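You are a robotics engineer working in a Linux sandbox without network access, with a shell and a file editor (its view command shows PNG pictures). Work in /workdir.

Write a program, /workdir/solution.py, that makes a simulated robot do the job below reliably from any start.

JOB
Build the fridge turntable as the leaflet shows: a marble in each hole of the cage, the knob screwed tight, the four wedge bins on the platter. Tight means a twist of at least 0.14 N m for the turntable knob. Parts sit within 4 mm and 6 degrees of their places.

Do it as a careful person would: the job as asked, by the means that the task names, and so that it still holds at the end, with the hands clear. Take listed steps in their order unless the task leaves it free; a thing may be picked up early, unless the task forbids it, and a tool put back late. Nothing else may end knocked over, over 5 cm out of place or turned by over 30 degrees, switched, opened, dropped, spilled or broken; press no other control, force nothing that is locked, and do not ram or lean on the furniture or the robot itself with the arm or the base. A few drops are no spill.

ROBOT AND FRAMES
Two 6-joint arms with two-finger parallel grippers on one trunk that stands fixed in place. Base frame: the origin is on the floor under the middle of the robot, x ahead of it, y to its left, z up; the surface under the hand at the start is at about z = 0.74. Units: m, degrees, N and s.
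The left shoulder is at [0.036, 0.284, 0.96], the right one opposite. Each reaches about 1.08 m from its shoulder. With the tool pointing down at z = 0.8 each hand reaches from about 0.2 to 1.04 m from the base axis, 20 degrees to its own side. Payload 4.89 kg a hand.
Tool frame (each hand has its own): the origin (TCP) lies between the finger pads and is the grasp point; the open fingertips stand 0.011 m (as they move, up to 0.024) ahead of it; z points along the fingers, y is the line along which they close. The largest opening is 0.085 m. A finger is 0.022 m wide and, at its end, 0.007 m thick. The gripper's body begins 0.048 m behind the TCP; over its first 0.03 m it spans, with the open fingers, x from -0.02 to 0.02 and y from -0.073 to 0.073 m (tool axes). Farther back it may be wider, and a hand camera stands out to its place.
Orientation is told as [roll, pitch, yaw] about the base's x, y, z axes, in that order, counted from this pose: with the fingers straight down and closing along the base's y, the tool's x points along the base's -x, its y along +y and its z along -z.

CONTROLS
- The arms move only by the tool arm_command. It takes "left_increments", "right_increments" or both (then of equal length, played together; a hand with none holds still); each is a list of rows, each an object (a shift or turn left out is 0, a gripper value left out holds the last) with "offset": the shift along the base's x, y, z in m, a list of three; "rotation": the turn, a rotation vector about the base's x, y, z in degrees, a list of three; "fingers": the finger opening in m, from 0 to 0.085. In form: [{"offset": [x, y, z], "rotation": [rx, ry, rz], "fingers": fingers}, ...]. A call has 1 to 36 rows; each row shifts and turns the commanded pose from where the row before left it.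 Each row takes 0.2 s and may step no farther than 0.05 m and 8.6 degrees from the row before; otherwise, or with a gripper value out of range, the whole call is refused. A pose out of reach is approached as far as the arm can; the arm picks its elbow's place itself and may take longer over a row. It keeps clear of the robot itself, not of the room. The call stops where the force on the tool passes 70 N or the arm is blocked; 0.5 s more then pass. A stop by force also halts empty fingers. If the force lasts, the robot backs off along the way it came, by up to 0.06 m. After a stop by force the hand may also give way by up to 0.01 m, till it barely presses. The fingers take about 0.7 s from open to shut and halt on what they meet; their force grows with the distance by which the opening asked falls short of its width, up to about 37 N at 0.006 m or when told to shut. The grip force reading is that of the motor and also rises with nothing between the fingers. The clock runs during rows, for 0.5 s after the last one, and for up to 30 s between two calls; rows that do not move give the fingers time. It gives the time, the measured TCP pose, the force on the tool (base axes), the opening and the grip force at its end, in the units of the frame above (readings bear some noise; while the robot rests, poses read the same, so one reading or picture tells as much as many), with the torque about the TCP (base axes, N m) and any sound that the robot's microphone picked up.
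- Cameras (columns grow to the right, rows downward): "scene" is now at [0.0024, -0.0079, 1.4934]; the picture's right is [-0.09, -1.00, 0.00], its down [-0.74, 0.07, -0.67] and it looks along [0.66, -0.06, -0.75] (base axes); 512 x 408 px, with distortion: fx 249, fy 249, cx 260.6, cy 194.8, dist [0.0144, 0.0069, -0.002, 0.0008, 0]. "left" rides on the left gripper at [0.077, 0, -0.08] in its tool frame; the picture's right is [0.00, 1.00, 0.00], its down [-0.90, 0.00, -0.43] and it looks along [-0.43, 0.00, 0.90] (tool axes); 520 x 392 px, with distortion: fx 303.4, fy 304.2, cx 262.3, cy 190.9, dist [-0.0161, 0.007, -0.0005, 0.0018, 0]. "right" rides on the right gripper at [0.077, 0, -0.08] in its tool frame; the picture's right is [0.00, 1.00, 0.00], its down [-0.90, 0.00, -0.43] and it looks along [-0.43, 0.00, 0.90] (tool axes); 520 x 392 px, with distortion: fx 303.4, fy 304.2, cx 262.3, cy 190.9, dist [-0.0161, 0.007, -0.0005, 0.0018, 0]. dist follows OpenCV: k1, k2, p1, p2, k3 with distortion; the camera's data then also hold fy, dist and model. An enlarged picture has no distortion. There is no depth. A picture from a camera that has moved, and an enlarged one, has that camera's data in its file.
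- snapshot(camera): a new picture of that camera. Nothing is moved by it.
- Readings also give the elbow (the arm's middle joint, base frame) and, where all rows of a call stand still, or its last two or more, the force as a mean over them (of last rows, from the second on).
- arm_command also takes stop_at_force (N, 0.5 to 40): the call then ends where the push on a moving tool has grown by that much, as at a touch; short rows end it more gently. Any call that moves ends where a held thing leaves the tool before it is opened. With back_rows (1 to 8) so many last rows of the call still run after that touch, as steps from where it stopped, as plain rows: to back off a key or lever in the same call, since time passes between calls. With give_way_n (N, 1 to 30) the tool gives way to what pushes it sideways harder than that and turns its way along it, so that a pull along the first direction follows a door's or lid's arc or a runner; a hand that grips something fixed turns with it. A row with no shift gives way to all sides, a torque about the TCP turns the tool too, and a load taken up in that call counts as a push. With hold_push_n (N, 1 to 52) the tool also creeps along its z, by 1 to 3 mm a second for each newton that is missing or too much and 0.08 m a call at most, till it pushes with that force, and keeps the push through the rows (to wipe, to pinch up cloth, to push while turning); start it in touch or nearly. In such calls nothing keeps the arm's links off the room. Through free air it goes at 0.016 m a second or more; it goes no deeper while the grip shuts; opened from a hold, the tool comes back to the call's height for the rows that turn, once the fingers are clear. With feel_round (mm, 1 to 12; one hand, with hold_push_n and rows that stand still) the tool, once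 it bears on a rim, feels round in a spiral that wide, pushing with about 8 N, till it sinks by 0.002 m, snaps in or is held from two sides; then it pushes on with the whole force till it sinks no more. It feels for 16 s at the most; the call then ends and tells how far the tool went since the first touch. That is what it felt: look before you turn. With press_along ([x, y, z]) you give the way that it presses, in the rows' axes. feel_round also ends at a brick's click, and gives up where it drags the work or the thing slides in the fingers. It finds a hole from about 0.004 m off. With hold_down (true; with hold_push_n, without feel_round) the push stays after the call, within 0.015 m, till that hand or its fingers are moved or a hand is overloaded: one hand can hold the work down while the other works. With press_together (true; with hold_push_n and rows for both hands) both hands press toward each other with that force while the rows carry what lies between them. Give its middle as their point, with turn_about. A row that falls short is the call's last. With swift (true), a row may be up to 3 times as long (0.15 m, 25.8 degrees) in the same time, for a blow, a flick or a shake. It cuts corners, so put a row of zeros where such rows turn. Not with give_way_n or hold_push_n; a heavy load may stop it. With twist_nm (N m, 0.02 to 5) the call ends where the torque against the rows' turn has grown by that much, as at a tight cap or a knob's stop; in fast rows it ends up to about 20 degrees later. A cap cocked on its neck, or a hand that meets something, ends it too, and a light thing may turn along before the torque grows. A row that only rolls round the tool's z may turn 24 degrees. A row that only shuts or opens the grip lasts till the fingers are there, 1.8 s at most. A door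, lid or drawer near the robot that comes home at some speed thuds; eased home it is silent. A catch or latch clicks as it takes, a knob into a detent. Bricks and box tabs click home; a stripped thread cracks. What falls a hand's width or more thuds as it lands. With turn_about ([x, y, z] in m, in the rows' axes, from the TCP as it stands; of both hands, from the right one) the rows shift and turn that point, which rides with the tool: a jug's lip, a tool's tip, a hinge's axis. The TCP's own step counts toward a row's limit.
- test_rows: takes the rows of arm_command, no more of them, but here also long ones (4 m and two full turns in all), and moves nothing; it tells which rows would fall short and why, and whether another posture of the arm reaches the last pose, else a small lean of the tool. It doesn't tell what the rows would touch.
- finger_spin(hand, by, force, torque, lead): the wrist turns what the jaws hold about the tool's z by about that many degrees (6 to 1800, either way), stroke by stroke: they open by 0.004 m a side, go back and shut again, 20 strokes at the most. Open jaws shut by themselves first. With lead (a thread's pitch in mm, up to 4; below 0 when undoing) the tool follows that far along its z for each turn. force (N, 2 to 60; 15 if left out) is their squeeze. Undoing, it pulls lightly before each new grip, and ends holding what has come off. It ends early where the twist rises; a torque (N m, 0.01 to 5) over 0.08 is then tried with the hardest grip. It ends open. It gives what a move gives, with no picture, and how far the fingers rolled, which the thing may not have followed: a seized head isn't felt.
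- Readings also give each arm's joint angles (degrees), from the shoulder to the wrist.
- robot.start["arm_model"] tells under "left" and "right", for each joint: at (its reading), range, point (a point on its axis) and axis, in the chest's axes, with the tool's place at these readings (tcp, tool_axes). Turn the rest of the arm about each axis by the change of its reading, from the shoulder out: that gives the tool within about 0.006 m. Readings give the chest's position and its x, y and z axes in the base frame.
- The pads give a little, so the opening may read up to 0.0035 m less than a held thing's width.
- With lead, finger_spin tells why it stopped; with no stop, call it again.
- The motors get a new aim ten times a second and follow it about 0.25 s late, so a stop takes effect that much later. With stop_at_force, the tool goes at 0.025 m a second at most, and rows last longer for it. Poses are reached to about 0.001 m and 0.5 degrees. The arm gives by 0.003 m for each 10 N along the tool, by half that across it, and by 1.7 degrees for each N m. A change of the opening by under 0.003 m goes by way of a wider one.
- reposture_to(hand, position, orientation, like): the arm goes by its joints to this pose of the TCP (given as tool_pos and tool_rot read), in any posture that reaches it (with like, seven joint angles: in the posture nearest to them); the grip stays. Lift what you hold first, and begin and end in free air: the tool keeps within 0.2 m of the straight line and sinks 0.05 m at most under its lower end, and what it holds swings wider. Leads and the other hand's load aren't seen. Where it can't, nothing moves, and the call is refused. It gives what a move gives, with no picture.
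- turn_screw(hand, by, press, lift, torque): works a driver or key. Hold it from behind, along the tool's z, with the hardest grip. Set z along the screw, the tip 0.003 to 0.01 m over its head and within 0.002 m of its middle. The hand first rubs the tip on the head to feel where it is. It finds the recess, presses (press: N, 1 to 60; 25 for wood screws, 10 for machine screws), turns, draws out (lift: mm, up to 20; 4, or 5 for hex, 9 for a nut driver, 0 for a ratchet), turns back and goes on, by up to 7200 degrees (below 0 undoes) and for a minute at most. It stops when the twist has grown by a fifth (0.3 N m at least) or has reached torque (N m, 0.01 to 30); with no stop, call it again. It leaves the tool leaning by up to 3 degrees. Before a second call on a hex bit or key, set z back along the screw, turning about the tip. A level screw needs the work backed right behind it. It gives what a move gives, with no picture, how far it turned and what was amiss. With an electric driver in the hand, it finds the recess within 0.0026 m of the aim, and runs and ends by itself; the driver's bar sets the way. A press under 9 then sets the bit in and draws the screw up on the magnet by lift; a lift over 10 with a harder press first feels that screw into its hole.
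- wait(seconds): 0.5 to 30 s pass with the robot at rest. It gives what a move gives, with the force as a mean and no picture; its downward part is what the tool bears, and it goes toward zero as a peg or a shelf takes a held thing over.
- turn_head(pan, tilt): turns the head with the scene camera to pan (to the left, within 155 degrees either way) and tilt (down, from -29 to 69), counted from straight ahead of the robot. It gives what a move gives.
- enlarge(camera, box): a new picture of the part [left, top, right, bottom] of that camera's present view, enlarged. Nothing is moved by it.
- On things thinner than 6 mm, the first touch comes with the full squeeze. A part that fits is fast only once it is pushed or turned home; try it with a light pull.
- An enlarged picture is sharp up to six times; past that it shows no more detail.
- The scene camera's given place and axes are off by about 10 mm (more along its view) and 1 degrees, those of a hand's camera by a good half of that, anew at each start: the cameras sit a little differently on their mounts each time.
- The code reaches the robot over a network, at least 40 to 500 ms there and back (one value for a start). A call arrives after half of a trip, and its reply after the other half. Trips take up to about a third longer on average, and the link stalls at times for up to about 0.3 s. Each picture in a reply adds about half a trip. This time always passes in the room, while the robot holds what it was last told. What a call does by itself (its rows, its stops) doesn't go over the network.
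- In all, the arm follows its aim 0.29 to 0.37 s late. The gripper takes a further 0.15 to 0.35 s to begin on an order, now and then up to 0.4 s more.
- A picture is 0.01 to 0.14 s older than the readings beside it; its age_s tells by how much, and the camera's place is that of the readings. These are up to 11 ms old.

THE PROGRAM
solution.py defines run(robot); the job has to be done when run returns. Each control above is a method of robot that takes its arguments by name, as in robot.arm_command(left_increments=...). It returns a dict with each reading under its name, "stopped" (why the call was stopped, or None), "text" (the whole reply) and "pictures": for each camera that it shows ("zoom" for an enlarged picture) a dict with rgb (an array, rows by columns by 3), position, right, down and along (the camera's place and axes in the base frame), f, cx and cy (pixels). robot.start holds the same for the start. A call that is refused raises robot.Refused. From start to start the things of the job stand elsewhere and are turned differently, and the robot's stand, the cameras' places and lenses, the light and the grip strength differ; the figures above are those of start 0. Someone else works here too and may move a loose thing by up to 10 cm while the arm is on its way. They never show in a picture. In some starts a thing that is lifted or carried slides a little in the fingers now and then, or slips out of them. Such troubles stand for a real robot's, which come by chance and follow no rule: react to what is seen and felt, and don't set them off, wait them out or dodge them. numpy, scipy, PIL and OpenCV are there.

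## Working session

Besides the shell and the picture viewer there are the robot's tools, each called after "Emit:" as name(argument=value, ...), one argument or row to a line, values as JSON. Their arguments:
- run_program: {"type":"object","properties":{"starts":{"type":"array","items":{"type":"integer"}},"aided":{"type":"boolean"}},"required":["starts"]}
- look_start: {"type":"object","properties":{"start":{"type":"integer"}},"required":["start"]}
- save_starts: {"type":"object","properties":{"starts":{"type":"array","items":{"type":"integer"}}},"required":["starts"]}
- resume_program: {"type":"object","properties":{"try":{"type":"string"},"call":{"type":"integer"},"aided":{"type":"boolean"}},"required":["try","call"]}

Start 0 reads:
clock: 0.0
left_tool_pos: [0.6529, 0.1808, 1.027]
left_tool_rot: [0.0, 0.0, 0.0]
left_force: [-0.6, 1.2, 1.1]
left_ft_torque: [-0.03, 0.0, -0.04]
left_width: 0.0851
left_gripper_force: 0.0
left_joint angles: [9.9, 19.8, 0.0, 83.6, 103.4, 90.0, 9.9]
left_elbow: [0.1987, 0.3885, 1.3614]
right_tool_pos: [0.6357, -0.3437, 1.0504]
right_tool_rot: [0.0, 0.0, 0.0]
right_force: [-0.5, 0.3, -0.4]
right_ft_torque: [-0.01, -0.01, 0.04]
right_width: 0.0855
right_gripper_force: 0.0
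right_joint angles: [-5.8, 11.2, 0.0, 91.3, 102.4, 90.0, -5.8]
right_elbow: [0.1422, -0.4225, 1.3777]
chest position: [-0.0, -0.0, 0.96]
chest axes: [[1.0, -0.0002, 0.0], [0.0002, 1.0, 0.0], [0.0, 0.0, 1.0]]
head pan, tilt: [-5.1, 48.2]
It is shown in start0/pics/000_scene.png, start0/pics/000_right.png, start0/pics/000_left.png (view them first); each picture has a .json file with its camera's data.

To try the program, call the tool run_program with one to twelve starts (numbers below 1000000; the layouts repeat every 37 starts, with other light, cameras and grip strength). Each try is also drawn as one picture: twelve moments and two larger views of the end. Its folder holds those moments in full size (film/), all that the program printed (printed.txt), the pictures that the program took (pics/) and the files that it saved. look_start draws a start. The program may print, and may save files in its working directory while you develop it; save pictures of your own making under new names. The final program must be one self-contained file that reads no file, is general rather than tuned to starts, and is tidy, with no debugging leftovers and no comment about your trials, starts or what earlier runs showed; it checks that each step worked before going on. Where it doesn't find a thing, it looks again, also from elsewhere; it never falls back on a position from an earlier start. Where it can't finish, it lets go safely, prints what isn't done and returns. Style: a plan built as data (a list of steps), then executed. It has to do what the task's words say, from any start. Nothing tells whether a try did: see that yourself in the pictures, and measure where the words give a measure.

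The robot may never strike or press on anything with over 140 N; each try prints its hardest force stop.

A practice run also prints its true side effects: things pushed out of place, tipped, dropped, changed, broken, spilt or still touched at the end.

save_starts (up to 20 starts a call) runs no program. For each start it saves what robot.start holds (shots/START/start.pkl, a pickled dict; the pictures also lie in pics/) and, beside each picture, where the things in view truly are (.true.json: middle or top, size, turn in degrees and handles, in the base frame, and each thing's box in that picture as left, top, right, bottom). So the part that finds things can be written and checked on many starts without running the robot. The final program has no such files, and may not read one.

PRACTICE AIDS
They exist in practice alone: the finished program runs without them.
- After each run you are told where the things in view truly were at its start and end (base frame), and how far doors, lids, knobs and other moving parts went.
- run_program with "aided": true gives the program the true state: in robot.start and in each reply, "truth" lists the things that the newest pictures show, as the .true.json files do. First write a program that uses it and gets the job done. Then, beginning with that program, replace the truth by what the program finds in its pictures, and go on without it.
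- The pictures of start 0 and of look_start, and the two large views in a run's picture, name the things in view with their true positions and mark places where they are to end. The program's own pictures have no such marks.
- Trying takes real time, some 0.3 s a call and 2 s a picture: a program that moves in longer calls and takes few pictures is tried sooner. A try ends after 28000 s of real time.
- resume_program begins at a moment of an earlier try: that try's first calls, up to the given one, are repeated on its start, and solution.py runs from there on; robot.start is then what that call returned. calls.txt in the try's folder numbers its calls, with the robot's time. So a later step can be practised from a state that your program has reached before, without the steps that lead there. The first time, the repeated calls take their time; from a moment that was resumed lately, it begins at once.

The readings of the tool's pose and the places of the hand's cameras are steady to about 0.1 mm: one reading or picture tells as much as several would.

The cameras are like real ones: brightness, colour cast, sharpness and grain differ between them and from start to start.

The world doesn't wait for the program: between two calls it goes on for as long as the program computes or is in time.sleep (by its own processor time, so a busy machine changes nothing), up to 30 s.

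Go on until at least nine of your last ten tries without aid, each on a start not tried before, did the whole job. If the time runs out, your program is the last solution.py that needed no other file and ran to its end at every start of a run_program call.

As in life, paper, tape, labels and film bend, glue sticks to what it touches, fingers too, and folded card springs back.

```bash
cd /workdir && ls -laR . | head -60 && cat start0/pics/*.json; nproc; free -g; python3 -c "import cv2,scipy,numpy;print(cv2.__version__,scipy.__version__,numpy.__version__)"; pip list 2>/dev/null
```

```text
.:
total 16
drwxr-xr-x  4 agent agent 4096 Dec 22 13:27 .
drwxr-xr-x 22 root  root  4096 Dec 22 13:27 ..
drwxr-xr-x  2 agent agent 4096 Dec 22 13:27 pics
drwxr-xr-x  3 agent agent 4096 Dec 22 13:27 start0

./pics:
total 8
drwxr-xr-x 2 agent agent 4096 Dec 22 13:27 .
drwxr-xr-x 4 agent agent 4096 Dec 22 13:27 ..

./start0:
total 12
drwxr-xr-x 3 agent agent 4096 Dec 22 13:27 .
drwxr-xr-x 4 agent agent 4096 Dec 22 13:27 ..
drwxr-xr-x 2 agent agent 4096 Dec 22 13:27 pics

./start0/pics:
total 788
drwxr-xr-x 2 agent agent   4096 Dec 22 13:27 .
drwxr-xr-x 3 agent agent   4096 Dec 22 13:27 ..
-rw-r--r-- 1 agent agent    274 Jan  1  1970 000_left.json
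-rw-r--r-- 1 agent agent 251262 Jan  1  1970 000_left.png
-rw-r--r-- 1 agent agent    273 Jan  1  1970 000_right.json
-rw-r--r-- 1 agent agent 256841 Jan  1  1970 000_right.png
-rw-r--r-- 1 agent agent    275 Jan  1  1970 000_scene.json
-rw-r--r-- 1 agent agent 271385 Jan  1  1970 000_scene.png
{"position": [0.5756, 0.1803, 1.1066], "right": [0.0005, 1.0, -0.0012], "down": [0.9027, 0.0001, 0.4301], "along": [0.4301, -0.0014, -0.9027], "f": 303.4, "cx": 262.3, "cy": 190.9, "fy": 304.2, "dist": [-0.0161, 0.007, -0.0005, 0.0018, 0], "model": "radial", "age_s": 0.127}{"position": [0.5591, -0.3438, 1.1304], "right": [0.0006, 1.0, -0.0011], "down": [0.9029, -0.0, 0.4298], "along": [0.4298, -0.0012, -0.9029], "f": 303.4, "cx": 262.3, "cy": 190.9, "fy": 304.2, "dist": [-0.0161, 0.007, -0.0005, 0.0018, 0], "model": "radial", "age_s": 0.122}{"position": [0.0024, -0.0079, 1.4934], "right": [-0.0892, -0.996, 0.0], "down": [-0.7421, 0.0664, -0.667], "along": [0.6643, -0.0595, -0.7451], "f": 249.0, "cx": 260.6, "cy": 194.8, "fy": 249.0, "dist": [0.0144, 0.0069, -0.002, 0.0008, 0], "model": "radial", "age_s": 0.121}2
               total        used        free      shared  buff/cache   available
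Mem:               3           0           3           0           0           3
Swap:              0           0           0
4.12.0 1.16.1 2.3.5
```

View /workdir/start0/pics/000_scene.png

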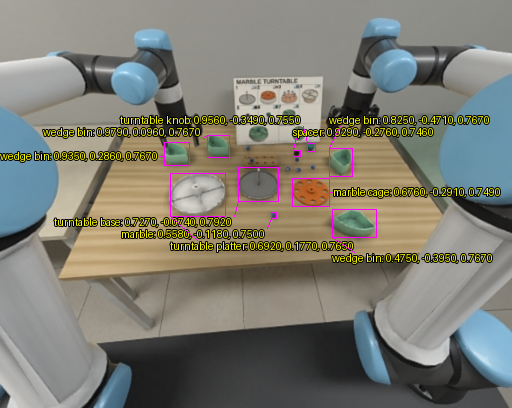

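View /workdir/start0/pics/000_right.png

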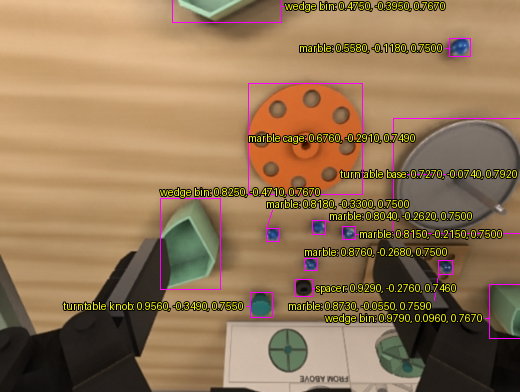

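View /workdir/start0/pics/000_left.png

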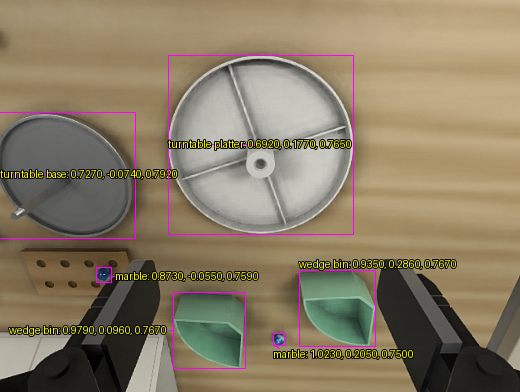

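```bash
cd /workdir && cat > solution.py <<'EOF'
import pickle
def run(robot):
    s=robot.start
    for k,v in s.items():
        if k!='pictures': print(k, v)
    r=robot.enlarge(camera='scene', box=[228,72,330,150])
    print(r['text'])
    r=robot.enlarge(camera='scene', box=[232,84,282,120])
    r=robot.enlarge(camera='scene', box=[276,84,326,120])
    r=robot.enlarge(camera='scene', box=[232,108,292,148])
    r=robot.enlarge(camera='scene', box=[160,130,290,220])
    r=robot.enlarge(camera='scene', box=[260,130,390,240])
    r=robot.enlarge(camera='left', box=[160,50,360,240])
    r=robot.enlarge(camera='left', box=[0,100,160,310])
    r=robot.enlarge(camera='left', box=[160,260,390,380])
    r=robot.enlarge(camera='right', box=[240,75,370,200])
    r=robot.enlarge(camera='right', box=[235,255,335,325])
    r=robot.enlarge(camera='right', box=[220,310,420,392])
EOF
```

```text
(no output)
```

Emit:
run_program(
  starts=[0],
  aided=true,
)

```text
start 0: the program ran to its end; ended at 1 s after 12 calls; force stops 0; side effects: none; picture: runs/001_start0/film.png
truly, at the start (base frame, m): turntable base middle [0.727, -0.074, 0.792], turned -90.0 degrees; marble cage middle [0.676, -0.291, 0.749], turned -95.0 degrees; marble middle [1.023, 0.205, 0.75], turned -157.0 degrees; marble middle [0.804, -0.262, 0.75], turned 46.0 degrees; marble middle [0.558, -0.118, 0.75], turned 40.0 degrees; marble middle [0.815, -0.215, 0.75], turned -147.0 degrees; marble middle [0.876, -0.268, 0.75], turned -19.0 degrees; marble middle [0.818, -0.33, 0.75], turned -11.0 degrees; marble middle [0.873, -0.055, 0.759], turned -13.0 degrees; turntable platter middle [0.692, 0.177, 0.765], turned 108.0 degrees; spacer middle [0.929, -0.276, 0.746], turned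 -154.0 degrees; wedge bin middle [0.475, -0.395, 0.767], turned 114.0 degrees; wedge bin middle [0.825, -0.471, 0.767], turned -159.0 degrees; wedge bin middle [0.979, 0.096, 0.767], turned -95.0 degrees; wedge bin middle [0.935, 0.286, 0.767], turned -87.0 degrees; turntable knob middle [0.956, -0.349, 0.755], turned 17.0 degrees
truly, at the end (base frame, m): turntable base middle [0.727, -0.074, 0.792], turned -90.0 degrees; marble cage middle [0.676, -0.291, 0.749], turned -95.0 degrees; marble middle [1.023, 0.205, 0.75], turned -157.0 degrees; marble middle [0.804, -0.262, 0.75], turned 46.0 degrees; marble middle [0.558, -0.118, 0.75], turned 40.0 degrees; marble middle [0.815, -0.215, 0.75], turned -147.0 degrees; marble middle [0.876, -0.268, 0.75], turned -19.0 degrees; marble middle [0.818, -0.33, 0.75], turned -11.0 degrees; marble middle [0.873, -0.055, 0.759], turned -13.0 degrees; turntable platter middle [0.692, 0.177, 0.765], turned 108.0 degrees; spacer middle [0.929, -0.276, 0.746], turned -154.0 degrees; wedge bin middle [0.475, -0.395, 0.767], turned 114.0 degrees; wedge bin middle [0.825, -0.471, 0.767], turned -159.0 degrees; wedge bin middle [0.979, 0.096, 0.767], turned -95.0 degrees; wedge bin middle [0.935, 0.286, 0.767], turned -87.0 degrees; turntable knob middle [0.956, -0.349, 0.755], turned 17.0 degrees
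0.749, 0.769]}, {'name': 'turntable platter', 'centre': [0.692, 0.177, 0.765], 'size': [0.221, 0.221, 0.05], 'yaw': 108.0, 'tilt': 0, 'foot_top_z': [0.74, 0.79]}, {'name': 'spacer', 'centre': [0.929, -0.276, 0.746], 'size': [0.028, 0.027, 0.012], 'yaw': -154.0, 'tilt': 0, 'foot_top_z': [0.74, 0.752]}, {'name': 'wedge bin', 'centre': [0.475, -0.395, 0.767], 'size': [0.101, 0.101, 0.055], 'yaw': 114.0, 'tilt': 0, 'foot_top_z': [0.74, 0.795]}, {'name': 'wedge bin', 'centre': [0.825, -0.471, 0.767], 'size': [0.101, 0.101, 0.055], 'yaw': -159.0, 'tilt': 0, 'foot_top_z': [0.74, 0.795]}, {'name': 'wedge bin', 'centre': [0.979, 0.096, 0.767], 'size': [0.101, 0.101, 0.055], 'yaw': -95.0, 'tilt': 0, 'foot_top_z': [0.74, 0.795]}, {'name': 'wedge bin', 'centre': [0.935, 0.286, 0.767], 'size': [0.101, 0.101, 0.055], 'yaw': -87.0, 'tilt': 0, 'foot_top_z': [0.74, 0.795]}, {'name': 'turntable knob', 'centre': [0.956, -0.349, 0.755], 'size': [0.036, 0.036, 0.03], 'yaw': 17.0, 'tilt': 0, 'foot_top_z': [0.74, 0.77]}]
arm_model {'left': {'at': [9.87, 19.76, 0.0, 83.65, 103.42, 89.98, 9.86], 'range': [[-170.0, 170.0], [-95.0, 112.0], [0.0, 0.0], [2.0, 164.0], [-66.0, 273.0], [-170.0, 170.0], [-175.0, 175.0]], 'point': [[0.06, 0.42, 0.0], [0.0364, 0.284, 0.0], [0.0364, 0.284, 0.0], [0.2004, 0.3885, 0.4], [0.5761, 0.3231, 0.309], [0.5543, 0.198, 0.309], [0.6528, 0.1808, 0.209]], 'axis': [[0.0, 0.0, -1.0], [0.1714, 0.9852, 0.0], [0.0, 0.0, 0.0], [0.1714, 0.9852, 0.0], [-0.1714, -0.9852, 0.0], [0.9852, -0.1714, 0.0002], [-0.0001, 0.0003, 1.0]], 'slides': [False, False, False, False, False, False, False], 'tcp': [0.6529, 0.1808, 0.067], 'tool_axes': [[-1.0, 0.0002, -0.0001], [0.0002, 1.0, -0.0003], [0.0001, -0.0003, -1.0]]}, 'right': {'at': [-5.78, 11.16, 0.0, 91.27, 102.43, 90.01, -5.77], 'range':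 [[-170.0, 170.0], [-95.0, 112.0], [0.0, 0.0], [2.0, 164.0], [-66.0, 273.0], [-170.0, 170.0], [-175.0, 175.0]], 'point': [[0.06, -0.42, 0.0], [0.0739, -0.2827, 0.0], [0.0739, -0.2827, 0.0], [0.1425, -0.4213, 0.417], [0.5234, -0.4598, 0.3326], [0.5362, -0.3335, 0.3326], [0.6357, -0.3436, 0.2326]], 'axis': [[0.0, 0.0, 1.0], [0.1006, 0.9949, 0.0], [0.0, 0.0, 0.0], [0.1006, 0.9949, 0.0], [-0.1006, -0.9949, 0.0], [-0.9949, 0.1006, 0.0001], [-0.0001, -0.0001, -1.0]], 'slides': [False, False, False, False, False, False, False], 'tcp': [0.6357, -0.3436, 0.0905], 'tool_axes': [[-1.0, 0.0002, 0.0001], [0.0002, 1.0, -0.0001], [-0.0001, -0.0001, -1.0]]}}
5.03 times; it has an f, cx and cy of its own
```

Emit:
save_starts(
  starts=[0,1,2,3,4,5,6,7,8,9,10,11],
)

```text
shots/0: start.pkl, pics/000_scene.true.json, pics/000_right.true.json, pics/000_left.true.json
shots/1: start.pkl, pics/000_scene.true.json, pics/000_right.true.json, pics/000_left.true.json
shots/2: start.pkl, pics/000_scene.true.json, pics/000_right.true.json, pics/000_left.true.json
shots/3: start.pkl, pics/000_scene.true.json, pics/000_right.true.json, pics/000_left.true.json
shots/4: start.pkl, pics/000_scene.true.json, pics/000_right.true.json, pics/000_left.true.json
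shots/5: start.pkl, pics/000_scene.true.json, pics/000_right.true.json, pics/000_left.true.json
shots/6: start.pkl, pics/000_scene.true.json, pics/000_right.true.json, pics/000_left.true.json
shots/7: start.pkl, pics/000_scene.true.json, pics/000_right.true.json, pics/000_left.true.json
shots/8: start.pkl, pics/000_scene.true.json, pics/000_right.true.json, pics/000_left.true.json
shots/9: start.pkl, pics/000_scene.true.json, pics/000_right.true.json, pics/000_left.true.json
shots/10: start.pkl, pics/000_scene.true.json, pics/000_right.true.json, pics/000_left.true.json
shots/11: start.pkl, pics/000_scene.true.json, pics/000_right.true.json, pics/000_left.true.json
```

```bash
cd /workdir && ls -R runs/001_start0 shots/0; cat runs/001_start0/printed.txt | cut -c1-6000; cat runs/001_start0/calls.txt; cat shots/0/pics/000_scene.true.json
```

```text
runs/001_start0:
calls.txt
film
film.png
pics
printed.txt
solution.py

runs/001_start0/film:
00_0s.png
01_0s.png
02_0s.png
03_0s.png
04_0s.png
05_0s.png
06_1s.png
07_1s.png
08_1s.png
09_1s.png
10_1s.png
11_1s.png

runs/001_start0/pics:
000_left.json
000_left.png
000_right.json
000_right.png
000_scene.json
000_scene.png
001_zoom.json
001_zoom.png
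002_zoom.json
002_zoom.png
003_zoom.json
003_zoom.png
004_zoom.json
004_zoom.png
005_zoom.json
005_zoom.png
006_zoom.json
006_zoom.png
007_zoom.json
007_zoom.png
008_zoom.json
008_zoom.png
009_zoom.json
009_zoom.png
010_zoom.json
010_zoom.png
011_zoom.json
011_zoom.png
012_zoom.json
012_zoom.png

shots/0:
pics
start.pkl

shots/0/pics:
000_left.json
000_left.png
000_left.true.json
000_right.json
000_right.png
000_right.true.json
000_scene.json
000_scene.png
000_scene.true.json
stopped None
text clock: 0.0
left_tool_pos: [0.6529, 0.1808, 1.027]
left_tool_rot: [0.0, 0.0, 0.0]
left_force: [-0.6, 1.2, 1.1]
left_ft_torque: [-0.03, 0.0, -0.04]
left_width: 0.0851
left_gripper_force: 0.0
left_joint angles: [9.9, 19.8, 0.0, 83.6, 103.4, 90.0, 9.9]
left_elbow: [0.1987, 0.3885, 1.3614]
right_tool_pos: [0.6357, -0.3437, 1.0504]
right_tool_rot: [0.0, 0.0, 0.0]
right_force: [-0.5, 0.3, -0.4]
right_ft_torque: [-0.01, -0.01, 0.04]
right_width: 0.0855
right_gripper_force: 0.0
right_joint angles: [-5.8, 11.2, 0.0, 91.3, 102.4, 90.0, -5.8]
right_elbow: [0.1422, -0.4225, 1.3777]
chest position: [-0.0, -0.0, 0.96]
chest axes: [[1.0, -0.0002, 0.0], [0.0002, 1.0, 0.0], [0.0, 0.0, 1.0]]
head pan, tilt: [-5.1, 48.2]
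clock 0.0
left_tool_pos [0.6529, 0.1808, 1.027]
left_tool_rot [0.0, 0.0, 0.0]
left_force [-0.6, 1.2, 1.1]
left_ft_torque [-0.03, 0.0, -0.04]
left_width 0.0851
left_gripper_force 0.0
left_joint angles [9.9, 19.8, 0.0, 83.6, 103.4, 90.0, 9.9]
left_elbow [0.1987, 0.3885, 1.3614]
right_tool_pos [0.6357, -0.3437, 1.0504]
right_tool_rot [0.0, 0.0, 0.0]
right_force [-0.5, 0.3, -0.4]
right_ft_torque [-0.01, -0.01, 0.04]
right_width 0.0855
right_gripper_force 0.0
right_joint angles [-5.8, 11.2, 0.0, 91.3, 102.4, 90.0, -5.8]
right_elbow [0.1422, -0.4225, 1.3777]
chest position [-0.0, -0.0, 0.96]
chest axes [[1.0, -0.0002, 0.0], [0.0002, 1.0, 0.0], [0.0, 0.0, 1.0]]
head pan, tilt [-5.1, 48.2]
truth [{'name': 'turntable base', 'centre': [0.727, -0.074, 0.792], 'size': [0.171, 0.171, 0.103], 'yaw': -90.0, 'tilt': 0, 'foot_top_z': [0.74, 0.843]}, {'name': 'marble cage', 'centre': [0.676, -0.291, 0.749], 'size': [0.151, 0.151, 0.018], 'yaw': -95.0, 'tilt': 0, 'foot_top_z': [0.74, 0.758]}, {'name': 'marble', 'centre': [1.023, 0.205, 0.75], 'size': [0.02, 0.02, 0.02], 'yaw': -157.0, 'tilt': 0, 'foot_top_z': [0.74, 0.76]}, {'name': 'marble', 'centre': [0.804, -0.262, 0.75], 'size': [0.02, 0.02, 0.02], 'yaw': 46.0, 'tilt': 0, 'foot_top_z': [0.74, 0.76]}, {'name': 'marble', 'centre': [0.558, -0.118, 0.75], 'size': [0.02, 0.02, 0.02], 'yaw': 40.0, 'tilt': 0, 'foot_top_z': [0.74, 0.76]}, {'name': 'marble', 'centre': [0.815, -0.215, 0.75], 'size': [0.02, 0.02, 0.02], 'yaw': -147.0, 'tilt': 0, 'foot_top_z': [0.74, 0.76]}, {'name': 'marble', 'centre': [0.876, -0.268, 0.75], 'size': [0.02, 0.02, 0.02], 'yaw': -19.0, 'tilt': 0, 'foot_top_z': [0.74, 0.76]}, {'name': 'marble', 'centre': [0.818, -0.33, 0.75], 'size': [0.02, 0.02, 0.02], 'yaw': -11.0, 'tilt': 0, 'foot_top_z': [0.74, 0.76]}, {'name': 'marble',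 'centre': [0.873, -0.055, 0.759], 'size': [0.02, 0.02, 0.02], 'yaw': -13.0, 'tilt': 0, 'foot_top_z': [0.749, 0.769]}, {'name': 'turntable platter', 'centre': [0.692, 0.177, 0.765], 'size': [0.221, 0.221, 0.05], 'yaw': 108.0, 'tilt': 0, 'foot_top_z': [0.74, 0.79]}, {'name': 'spacer', 'centre': [0.929, -0.276, 0.746], 'size': [0.028, 0.027, 0.012], 'yaw': -154.0, 'tilt': 0, 'foot_top_z': [0.74, 0.752]}, {'name': 'wedge bin', 'centre': [0.475, -0.395, 0.767], 'size': [0.101, 0.101, 0.055], 'yaw': 114.0, 'tilt': 0, 'foot_top_z': [0.74, 0.795]}, {'name': 'wedge bin', 'centre': [0.825, -0.471, 0.767], 'size': [0.101, 0.101, 0.055], 'yaw': -159.0, 'tilt': 0, 'foot_top_z': [0.74, 0.795]}, {'name': 'wedge bin', 'centre': [0.979, 0.096, 0.767], 'size': [0.101, 0.101, 0.055], 'yaw': -95.0, 'tilt': 0, 'foot_top_z': [0.74, 0.795]}, {'name': 'wedge bin', 'centre': [0.935, 0.286, 0.767], 'size': [0.101, 0.101, 0.055], 'yaw': -87.0, 'tilt': 0, 'foot_top_z': [0.74, 0.795]}, {'name': 'turntable knob', 'centre': [0.956, -0.349, 0.755], 'size': [0.036, 0.036, 0.03], 'yaw': 17.0, 'tilt': 0, 'foot_top_z': [0.74, 0.77]}]
arm_model {'left': {'at': [9.87, 19.76, 0.0, 83.65, 103.42, 89.98, 9.86], 'range': [[-170.0, 170.0], [-95.0, 112.0], [0.0, 0.0], [2.0, 164.0], [-66.0, 273.0], [-170.0, 170.0], [-175.0, 175.0]], 'point': [[0.06, 0.42, 0.0], [0.0364, 0.284, 0.0], [0.0364, 0.284, 0.0], [0.2004, 0.3885, 0.4], [0.5761, 0.3231, 0.309], [0.5543, 0.198, 0.309], [0.6528, 0.1808, 0.209]], 'axis': [[0.0, 0.0, -1.0], [0.1714, 0.9852, 0.0], [0.0, 0.0, 0.0], [0.1714, 0.9852, 0.0], [-0.1714, -0.9852, 0.0], [0.9852, -0.1714, 0.0002], [-0.0001, 0.0003, 1.0]], 'slides': [False, False, False, False, False, False, False], 'tcp': [0.6529, 0.1808, 0.067], 'tool_axes': [[-1.0, 0.0002, -0.0001], [0.0002, 1.0, -0.0003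], [0.0001, -0.0003, -1.0]]}, 'right': {'at': [-5.78, 11.16, 0.0, 91.27, 102.43, 90.01, -5.77], 'range': [[-170.0, 170.0], [-95.0, 112.0], [0.0, 0.0], [2.0, 164.0], [-66.0, 273.0], [-170.0, 170.0], [-175.0, 175.0]], 'point': [[0.06, -0.42, 0.0], [0.0739, -0.2827, 0.0], [0.0739, -0.2827, 0.0], [0.1425, -0.4213, 0.417], [0.5234, -0.4598, 0.3326], [0.5362, -0.3335, 0.3326], [0.6357, -0.3436, 0.2326]], 'axis': [[0.0, 0.0, 1.0], [0.1006, 0.9949, 0.0], [0.0, 0.0, 0.0], [0.1006, 0.9949, 0.0], [-0.1006, -0.9949, 0.0], [-0.9949, 0.1006, 0.0001], [-0.0001, -0.0001, -1.0]], 'slides': [False, False, False, False, False, False, False], 'tcp': [0.6357, -0.3436, 0.0905], 'tool_axes': [[-1.0, 0.0002, 0.0001], [0.0002, 1.0, -0.0001], [-0.0001, -0.0001, -1.0]]}}
5.03 times; it has an f, cx and cy of its own
1 0.1 s enlarge
2 0.1 s enlarge
3 0.2 s enlarge
4 0.3 s enlarge
5 0.4 s enlarge
6 0.4 s enlarge
7 0.5 s enlarge
8 0.6 s enlarge
9 0.7 s enlarge
10 0.8 s enlarge
11 0.8 s enlarge
12 0.9 s enlarge
{"time_s": 0.0, "things": [{"name": "turntable base", "centre": [0.727, -0.074, 0.792], "size": [0.171, 0.171, 0.103], "yaw": -90.0, "tilt": 0, "foot_top_z": [0.74, 0.843], "box": [238, 167, 278, 201]}, {"name": "marble cage", "centre": [0.676, -0.291, 0.749], "size": [0.151, 0.151, 0.018], "yaw": -95.0, "tilt": 0, "foot_top_z": [0.74, 0.758], "box": [292, 178, 329, 206]}, {"name": "marble", "centre": [1.023, 0.205, 0.75], "size": [0.02, 0.02, 0.02], "yaw": -157.0, "tilt": 0, "foot_top_z": [0.74, 0.76]}, {"name": "marble", "centre": [0.804, -0.262, 0.75], "size": [0.02, 0.02, 0.02], "yaw": 46.0, "tilt": 0, "foot_top_z": [0.74, 0.76]}, {"name": "marble", "centre": [0.558, -0.118, 0.75], "size": [0.02, 0.02, 0.02], "yaw": 40.0, "tilt": 0, "foot_top_z": [0.74, 0.76], "box": [271, 212, 276, 218]},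 {"name": "marble", "centre": [0.815, -0.215, 0.75], "size": [0.02, 0.02, 0.02], "yaw": -147.0, "tilt": 0, "foot_top_z": [0.74, 0.76]}, {"name": "marble", "centre": [0.876, -0.268, 0.75], "size": [0.02, 0.02, 0.02], "yaw": -19.0, "tilt": 0, "foot_top_z": [0.74, 0.76]}, {"name": "marble", "centre": [0.818, -0.33, 0.75], "size": [0.02, 0.02, 0.02], "yaw": -11.0, "tilt": 0, "foot_top_z": [0.74, 0.76]}, {"name": "marble", "centre": [0.873, -0.055, 0.759], "size": [0.02, 0.02, 0.02], "yaw": -13.0, "tilt": 0, "foot_top_z": [0.749, 0.769]}, {"name": "turntable platter", "centre": [0.692, 0.177, 0.765], "size": [0.221, 0.221, 0.05], "yaw": 108.0, "tilt": 0, "foot_top_z": [0.74, 0.79], "box": [170, 173, 225, 216]}, {"name": "spacer", "centre": [0.929, -0.276, 0.746], "size": [0.028, 0.027, 0.012], "yaw": -154.0, "tilt": 0, "foot_top_z": [0.74, 0.752], "box": [293, 150, 300, 156]}, {"name": "wedge bin", "centre": [0.475, -0.395, 0.767], "size": [0.101, 0.101, 0.055], "yaw": 114.0, "tilt": 0, "foot_top_z": [0.74, 0.795], "box": [332, 209, 376, 237]}, {"name": "wedge bin", "centre": [0.825, -0.471, 0.767], "size": [0.101, 0.101, 0.055], "yaw": -159.0, "tilt": 0, "foot_top_z": [0.74, 0.795], "box": [329, 148, 352, 176]}, {"name": "wedge bin", "centre": [0.979, 0.096, 0.767], "size": [0.101, 0.101, 0.055], "yaw": -95.0, "tilt": 0, "foot_top_z": [0.74, 0.795], "box": [207, 135, 229, 157]}, {"name": "wedge bin", "centre": [0.935, 0.286, 0.767], "size": [0.101, 0.101, 0.055], "yaw": -87.0, "tilt": 0, "foot_top_z": [0.74, 0.795], "box": [164, 142, 189, 165]}, {"name": "turntable knob", "centre": [0.956, -0.349, 0.755], "size": [0.036, 0.036, 0.03], "yaw": 17.0, "tilt": 0, "foot_top_z": [0.74, 0.77], "box": [307, 143, 315, 151]}]}
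```

View /workdir/runs/001_start0/film.png

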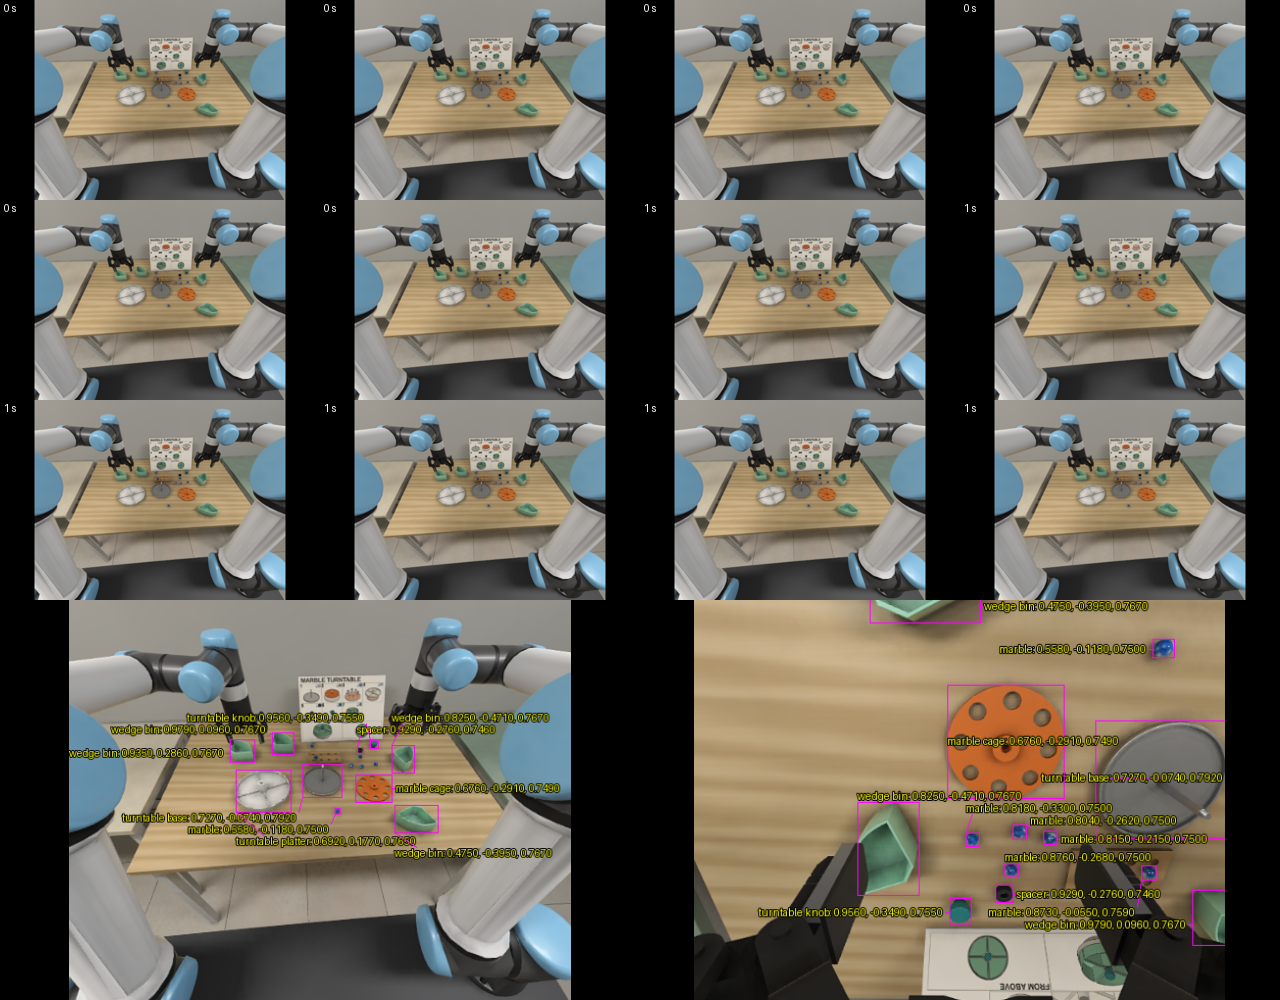

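View /workdir/runs/001_start0/pics/001_zoom.png

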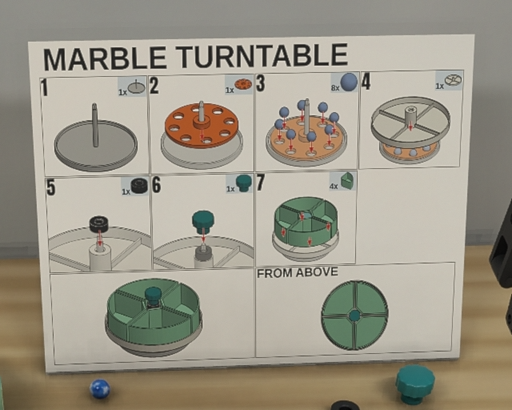

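```bash
cd /workdir && mkdir -p dev view && cat > dev/mont.py <<'EOF'
import sys
from PIL import Image, ImageDraw
def mont(out, files, cols=3, w=None):
    ims=[Image.open(f).convert('RGB') for f in files]
    if w: ims=[i.resize((w,int(i.height*w/i.width)),Image.LANCZOS) for i in ims]
    W=max(i.width for i in ims); H=max(i.height for i in ims)
    rows=(len(ims)+cols-1)//cols
    M=Image.new('RGB',(W*cols,H*rows))
    d=ImageDraw.Draw(M)
    for k,i in enumerate(ims):
        M.paste(i,((k%cols)*W,(k//cols)*H))
        d.text(((k%cols)*W+2,(k//cols)*H+2),'/'.join(files[k].split('/')[-3::2]),fill=(255,255,0))
    M.save(out)
if __name__=='__main__':
    mont(sys.argv[1], sys.argv[4:], int(sys.argv[2]), int(sys.argv[3]) or None)
EOF
python3 -c "
from PIL import Image
import glob
for f in sorted(glob.glob('runs/001_start0/pics/*zoom.png')): print(f, Image.open(f).size)"; cat runs/001_start0/pics/007_zoom.json
python3 dev/mont.py view/a.png 3 0 runs/001_start0/pics/00[5-9]_zoom.png runs/001_start0/pics/01*_zoom.png
```

```text
runs/001_start0/pics/001_zoom.png (512, 410)
runs/001_start0/pics/002_zoom.png (512, 410)
runs/001_start0/pics/003_zoom.png (512, 410)
runs/001_start0/pics/004_zoom.png (512, 410)
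runs/001_start0/pics/005_zoom.png (512, 410)
runs/001_start0/pics/006_zoom.png (512, 410)
runs/001_start0/pics/007_zoom.png (520, 392)
runs/001_start0/pics/008_zoom.png (520, 392)
runs/001_start0/pics/009_zoom.png (520, 392)
runs/001_start0/pics/010_zoom.png (520, 392)
runs/001_start0/pics/011_zoom.png (520, 392)
runs/001_start0/pics/012_zoom.png (520, 392)
{"position": [0.5756, 0.1804, 1.1066], "right": [0.0002, 1.0, -0.0013], "down": [0.9027, 0.0003, 0.4301], "along": [0.4301, -0.0013, -0.9027], "f": 623.9, "cx": 265.4, "cy": 290.4, "age_s": 0.125}
```

View /workdir/view/a.png

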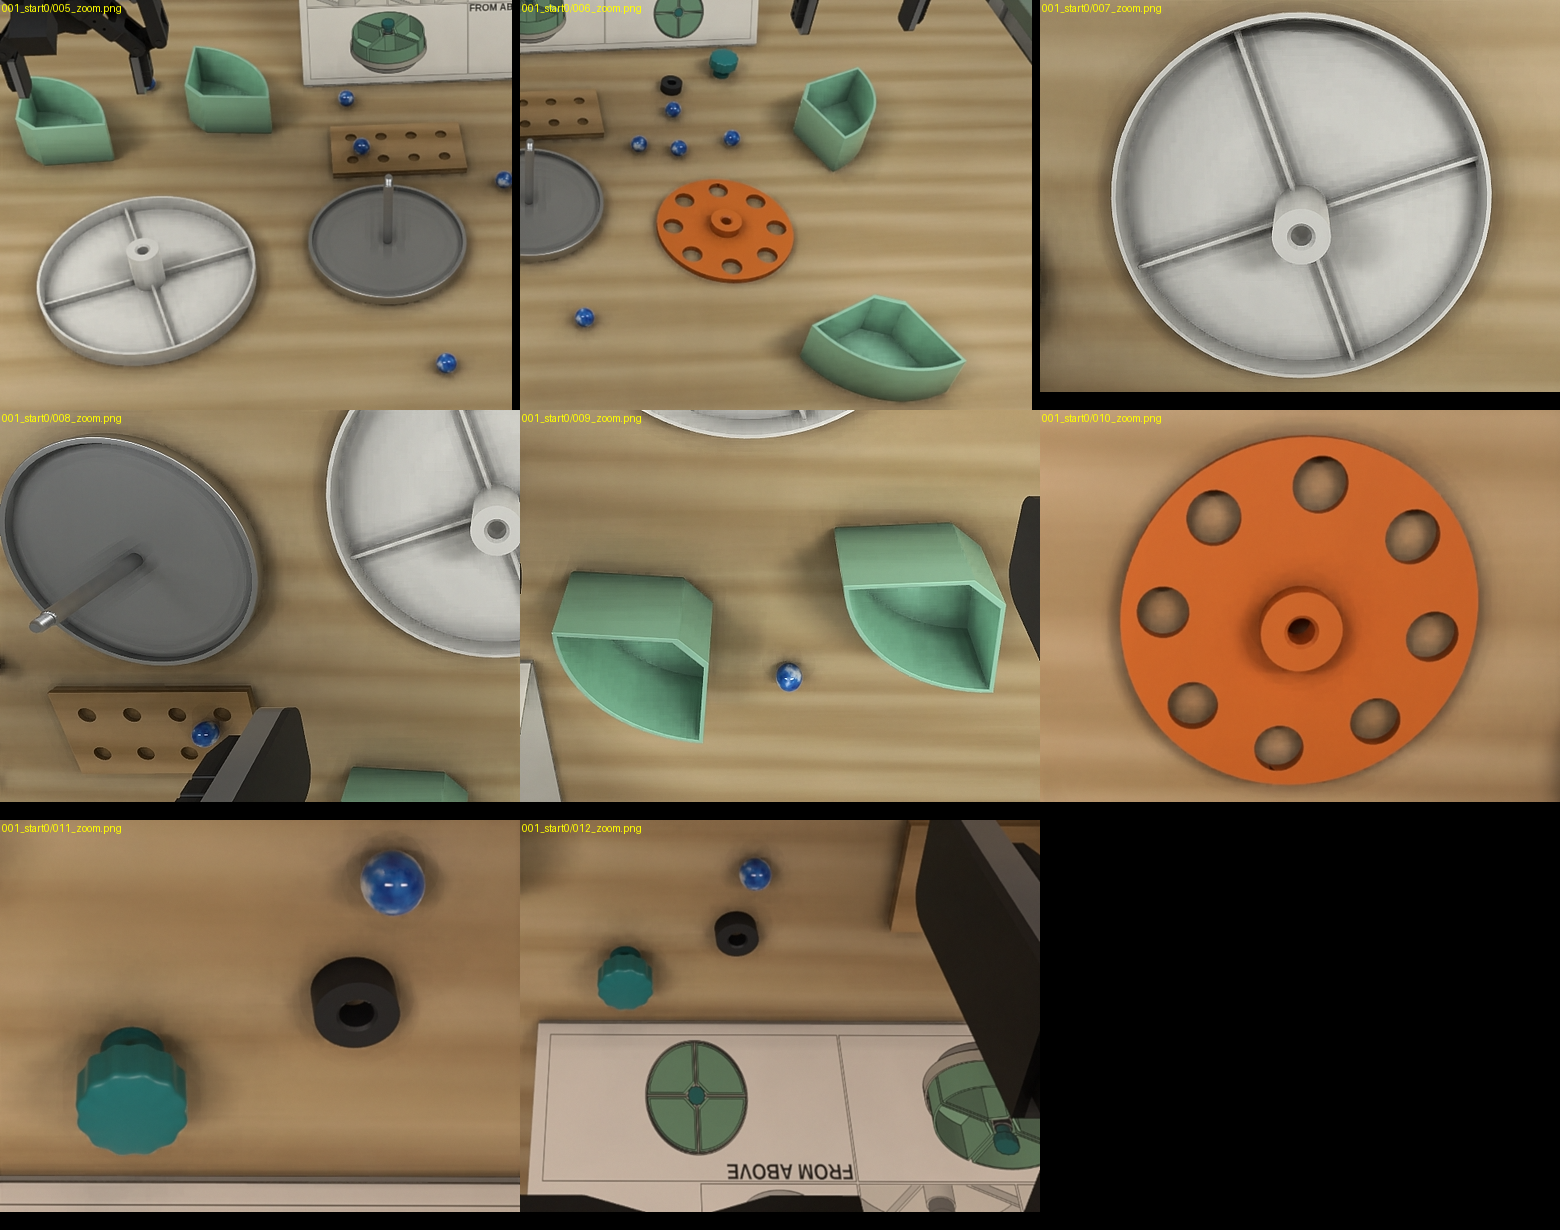

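```bash
cd /workdir && cat > dev/lay.py <<'EOF'
import pickle, json, glob, sys
import numpy as np
from PIL import Image
ims=[]
for s in map(int,sys.argv[1:]):
    d=pickle.load(open(f'shots/{s}/start.pkl','rb'))
    print('==',s, d['left_tool_pos'], d['right_tool_pos'], d['chest position'], d['head pan, tilt'], [ (k,v['rgb'].shape[:2],v['f']) for k,v in d['pictures'].items()])
    seen={}
    for c in ['scene','left','right']:
        for t in json.load(open(f'shots/{s}/pics/000_{c}.true.json'))['things']:
            seen[(t['name'],tuple(t['centre']))]=t
    by={}
    for (n,c),t in seen.items(): by.setdefault(n,[]).append(t)
    for n,l in by.items(): print('  ',n,len(l),l[0]['size'],' '.join('%.2f,%.2f,%.3f'%tuple(t['centre'])+('T%d'%t['tilt'] if t['tilt'] and n!='marble' else '') for t in l))
    Image.fromarray(d['pictures']['scene']['rgb']).save(f'view/s{s}.png')
print(d['pictures']['left'].keys())
EOF
python3 dev/lay.py 0 1 2 3 4 5 6 7 8 9 10 11; python3 dev/mont.py view/a.png 4 0 view/s{0,1,2,3,4,5,6,7,8,9,10,11}.png
```

```text
== 0 [0.6529, 0.1808, 1.027] [0.6357, -0.3437, 1.0504] [-0.0, -0.0, 0.96] [-5.1, 48.2] [('scene', (408, 512), 249.0), ('right', (392, 520), 303.4), ('left', (392, 520), 303.4)]
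   turntable base 1 [0.171, 0.171, 0.103] 0.73,-0.07,0.792
   marble cage 1 [0.151, 0.151, 0.018] 0.68,-0.29,0.749
   marble 7 [0.02, 0.02, 0.02] 1.02,0.20,0.750 0.80,-0.26,0.750 0.56,-0.12,0.750 0.81,-0.21,0.750 0.88,-0.27,0.750 0.82,-0.33,0.750 0.87,-0.06,0.759
   turntable platter 1 [0.221, 0.221, 0.05] 0.69,0.18,0.765
   spacer 1 [0.028, 0.027, 0.012] 0.93,-0.28,0.746
   wedge bin 4 [0.101, 0.101, 0.055] 0.47,-0.40,0.767 0.82,-0.47,0.767 0.98,0.10,0.767 0.94,0.29,0.767
   turntable knob 1 [0.036, 0.036, 0.03] 0.96,-0.35,0.755
== 1 [0.5421, 0.1423, 1.0805] [0.5767, -0.2814, 1.0329] [-0.0001, 0.0, 0.9601] [-3.2, 47.3] [('scene', (408, 512), 215.5), ('right', (392, 520), 303.4), ('left', (392, 520), 303.4)]
   turntable base 1 [0.171, 0.171, 0.103] 0.70,-0.02,0.792
   marble cage 1 [0.151, 0.151, 0.018] 0.65,-0.26,0.749
   marble 8 [0.02, 0.02, 0.02] 0.89,0.08,0.750 0.87,0.13,0.750 0.91,-0.27,0.750 0.92,-0.35,0.750 0.91,-0.17,0.750 0.98,-0.06,0.750 0.81,-0.35,0.750 0.88,-0.34,0.750
   turntable platter 1 [0.221, 0.221, 0.05] 0.62,0.25,0.765
   spacer 1 [0.028, 0.027, 0.012] 0.80,-0.24,0.746
   wedge bin 4 [0.101, 0.101, 0.055] 0.70,-0.46,0.767 0.96,-0.45,0.767 0.85,0.22,0.767 0.99,0.21,0.767
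== 2 [0.5466, 0.1251, 1.0623] [0.4934, -0.2656, 1.0778] [0.0, -0.0, 0.9599] [-8.2, 45.5] [('scene', (408, 512), 240.9), ('right', (392, 520), 303.4), ('left', (392, 520), 303.4)]
   turntable base 1 [0.171, 0.171, 0.103] 0.73,-0.10,0.792
   marble cage 1 [0.151, 0.151, 0.018] 0.62,-0.32,0.749
   marble 8 [0.02, 0.02, 0.02] 0.82,-0.28,0.750 0.98,-0.07,0.750 0.74,-0.27,0.750 0.57,-0.17,0.750 0.88,-0.22,0.750 0.90,0.22,0.750 0.93,-0.28,0.750 0.97,-0.17,0.750
   turntable platter 1 [0.221, 0.221, 0.05] 0.70,0.15,0.765
   spacer 1 [0.028, 0.027, 0.012] 0.98,-0.34,0.746
   wedge bin 4 [0.101, 0.101, 0.055] 0.66,-0.54,0.767 0.91,-0.51,0.767 0.93,0.08,0.767 0.84,0.36,0.767
== 3 [0.5506, 0.1052, 1.1003] [0.5647, -0.4735, 1.0321] [-0.0, -0.0002, 0.9601] [-5.7, 48.9] [('scene', (408, 512), 254.5), ('right', (392, 520), 303.4), ('left', (392, 520), 303.4)]
   turntable base 1 [0.171, 0.171, 0.103] 0.55,-0.06,0.792
   marble cage 1 [0.151, 0.151, 0.018] 0.65,-0.31,0.749
   marble 6 [0.02, 0.02, 0.02] 0.82,-0.23,0.750 0.83,-0.28,0.750 0.77,-0.32,0.750 0.82,0.05,0.750 0.73,-0.13,0.750 0.84,-0.35,0.750
   turntable platter 1 [0.221, 0.221, 0.05] 0.62,0.22,0.765
   spacer 1 [0.028, 0.027, 0.012] 0.91,-0.27,0.746
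   wedge bin 4 [0.101, 0.101, 0.055] 0.64,-0.48,0.767 0.82,-0.52,0.767 0.95,0.08,0.767 0.91,0.29,0.767
   turntable knob 1 [0.036, 0.036, 0.03] 0.87,-0.21,0.755
== 4 [0.6141, 0.2878, 1.1163] [0.5015, -0.2501, 1.1089] [-0.0, 0.0002, 0.9598] [3.1, 50.5] [('scene', (408, 512), 199.1), ('right', (392, 520), 303.4), ('left', (392, 520), 303.4)]
   turntable base 1 [0.171, 0.171, 0.103] 0.65,0.03,0.792
   marble cage 1 [0.151, 0.151, 0.018] 0.61,-0.16,0.749
   marble 8 [0.02, 0.02, 0.02] 0.80,-0.06,0.750 0.78,0.27,0.750 0.50,-0.06,0.750 0.83,0.17,0.750 0.84,-0.11,0.750 0.81,-0.23,0.750 0.52,0.10,0.750 0.80,-0.11,0.750
   turntable platter 1 [0.221, 0.221, 0.05] 0.51,0.35,0.765
   spacer 1 [0.028, 0.027, 0.012] 0.88,0.01,0.746
   wedge bin 4 [0.101, 0.101, 0.055] 0.63,-0.37,0.767 0.87,-0.33,0.767 0.90,0.28,0.767 0.94,0.45,0.767
== 5 [0.5073, 0.356, 1.0811] [0.5839, -0.1565, 1.1175] [-0.0, 0.0001, 0.96] [8.8, 51.8] [('scene', (408, 512), 241.0), ('right', (392, 520), 303.4), ('left', (392, 520), 303.4)]
   turntable base 1 [0.171, 0.171, 0.103] 0.58,0.10,0.792
   marble cage 1 [0.151, 0.151, 0.018] 0.55,-0.10,0.749
   marble 8 [0.02, 0.02, 0.02] 0.82,0.11,0.750 0.70,-0.01,0.750 0.77,-0.09,0.750 0.83,0.24,0.750 0.83,0.04,0.750 0.75,-0.13,0.750 0.78,-0.02,0.750 0.79,0.17,0.759
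   turntable platter 1 [0.221, 0.221, 0.05] 0.52,0.41,0.765
   spacer 1 [0.028, 0.027, 0.012] 0.76,-0.33,0.746
   wedge bin 4 [0.101, 0.101, 0.055] 0.41,-0.28,0.767 0.73,-0.23,0.767 0.79,0.33,0.767 0.79,0.57,0.767
== 6 [0.5394, 0.1521, 1.0943] [0.65, -0.3209, 1.119] [0.0001, -0.0003, 0.9602] [-3.3, 50.0] [('scene', (408, 512), 253.0), ('right', (392, 520), 303.4), ('left', (392, 520), 303.4)]
   turntable base 1 [0.171, 0.171, 0.103] 0.56,-0.00,0.792
   marble cage 1 [0.151, 0.151, 0.018] 0.62,-0.19,0.749
   marble 8 [0.02, 0.02, 0.02] 0.86,0.10,0.750 0.77,-0.11,0.750 0.73,0.08,0.759 0.69,0.03,0.750 0.79,-0.01,0.759 0.73,-0.08,0.750 0.82,-0.11,0.750 0.83,-0.21,0.750
   turntable platter 1 [0.221, 0.221, 0.05] 0.55,0.27,0.765
   spacer 1 [0.028, 0.027, 0.012] 0.78,-0.16,0.746
   wedge bin 4 [0.101, 0.101, 0.055] 0.48,-0.37,0.767 0.67,-0.35,0.767 0.83,0.23,0.767 0.78,0.38,0.767
== 7 [0.5412, 0.146, 1.0669] [0.5813, -0.3563, 1.0994] [-0.0001, -0.0001, 0.96] [-2.7, 48.0] [('scene', (408, 512), 221.2), ('right', (392, 520), 303.4), ('left', (392, 520), 303.4)]
   turntable base 1 [0.171, 0.171, 0.103] 0.61,0.01,0.792
   marble cage 1 [0.151, 0.151, 0.018] 0.70,-0.29,0.749
   marble 8 [0.02, 0.02, 0.02] 0.90,0.06,0.750 0.72,0.01,0.750 0.93,-0.36,0.750 0.95,-0.00,0.750 0.81,-0.18,0.750 0.93,-0.26,0.750 0.83,-0.24,0.750 0.86,-0.35,0.750
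   turntable platter 1 [0.221, 0.221, 0.05] 0.57,0.28,0.765
   spacer 1 [0.028, 0.027, 0.012] 0.73,-0.15,0.746
   wedge bin 4 [0.101, 0.101, 0.055] 0.56,-0.50,0.767 0.74,-0.48,0.767 0.88,0.17,0.767 0.90,0.41,0.767
== 8 [0.5098, 0.2331, 1.0805] [0.5949, -0.3368, 1.0422] [0.0, -0.0001, 0.9601] [-9.2, 52.2] [('scene', (408, 512), 217.0), ('right', (392, 520), 303.4), ('left', (392, 520), 303.4)]
   turntable base 1 [0.171, 0.171, 0.103] 0.65,0.01,0.792
   marble cage 1 [0.151, 0.151, 0.018] 0.60,-0.22,0.749
   marble 8 [0.02, 0.02, 0.02] 0.87,-0.29,0.750 0.53,-0.04,0.750 0.77,-0.19,0.750 0.88,0.14,0.750 0.86,-0.01,0.750 0.87,-0.24,0.750 0.71,-0.10,0.750 0.79,-0.19,0.750
   turntable platter 1 [0.221, 0.221, 0.05] 0.57,0.26,0.765
   spacer 1 [0.028, 0.027, 0.012] 0.87,-0.13,0.746
   wedge bin 4 [0.101, 0.101, 0.055] 0.51,-0.41,0.767 0.70,-0.42,0.767 0.78,0.24,0.767 0.97,0.36,0.767
== 9 [0.6598, 0.2379, 1.0723] [0.7072, -0.3334, 1.0358] [-0.0, -0.0002, 0.96] [-1.3, 49.2] [('scene', (408, 512), 255.7), ('right', (392, 520), 303.4), ('left', (392, 520), 303.4)]
   turntable base 1 [0.171, 0.171, 0.103] 0.64,-0.02,0.792
   marble cage 1 [0.151, 0.151, 0.018] 0.61,-0.27,0.749
   marble 8 [0.02, 0.02, 0.02] 0.76,0.06,0.750 0.92,0.09,0.750 0.81,-0.26,0.750 0.83,-0.18,0.750 0.80,-0.06,0.759 0.71,-0.14,0.750 0.82,-0.22,0.750 0.59,-0.14,0.750
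   turntable platter 1 [0.221, 0.221, 0.05] 0.60,0.33,0.765
   spacer 1 [0.028, 0.027, 0.012] 0.76,-0.18,0.746
   wedge bin 4 [0.101, 0.101, 0.055] 0.43,-0.43,0.767 0.77,-0.45,0.767 0.93,0.19,0.767 1.01,0.33,0.767
== 10 [0.544, 0.2588, 1.0633] [0.5299, -0.1834, 1.0401] [-0.0, -0.0, 0.96] [3.8, 50.3] [('scene', (408, 512), 255.1), ('right', (392, 520), 303.4), ('left', (392, 520), 303.4)]
   turntable base 1 [0.171, 0.171, 0.103] 0.64,0.01,0.792
   marble cage 1 [0.151, 0.151, 0.018] 0.67,-0.17,0.749
   marble 8 [0.02, 0.02, 0.02] 0.52,0.13,0.750 0.87,-0.02,0.750 0.80,-0.18,0.750 0.77,0.08,0.759 0.56,0.14,0.750 0.87,0.03,0.750 0.81,0.18,0.750 0.79,-0.10,0.750
   turntable platter 1 [0.221, 0.221, 0.05] 0.57,0.33,0.765
   spacer 1 [0.028, 0.027, 0.012] 0.41,-0.14,0.746
   wedge bin 4 [0.101, 0.101, 0.055] 0.60,-0.40,0.767 0.80,-0.36,0.767 0.90,0.21,0.767 0.82,0.41,0.767
== 11 [0.5881, 0.1853, 1.0937] [0.681, -0.2965, 1.0192] [0.0, 0.0, 0.9599] [-8.6, 49.5] [('scene', (408, 512), 259.7), ('right', (392, 520), 303.4), ('left', (392, 520), 303.4)]
   turntable base 1 [0.171, 0.171, 0.103] 0.64,-0.05,0.792
   marble cage 1 [0.151, 0.151, 0.018] 0.56,-0.25,0.749
   marble 8 [0.02, 0.02, 0.02] 0.86,0.01,0.750 0.87,-0.14,0.750 0.78,-0.15,0.759 0.77,-0.28,0.750 0.51,-0.05,0.750 0.73,-0.26,0.750 0.93,0.09,0.750 0.81,-0.01,0.759
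   turntable platter 1 [0.221, 0.221, 0.05] 0.62,0.21,0.765
   spacer 1 [0.028, 0.027, 0.012] 0.86,-0.24,0.746
   wedge bin 4 [0.101, 0.101, 0.055] 0.42,-0.42,0.767 0.61,-0.42,0.767 0.83,0.15,0.767 0.88,0.30,0.767
dict_keys(['position', 'right', 'down', 'along', 'f', 'cx', 'cy', 'fy', 'dist', 'model', 'age_s', 'rgb'])
```

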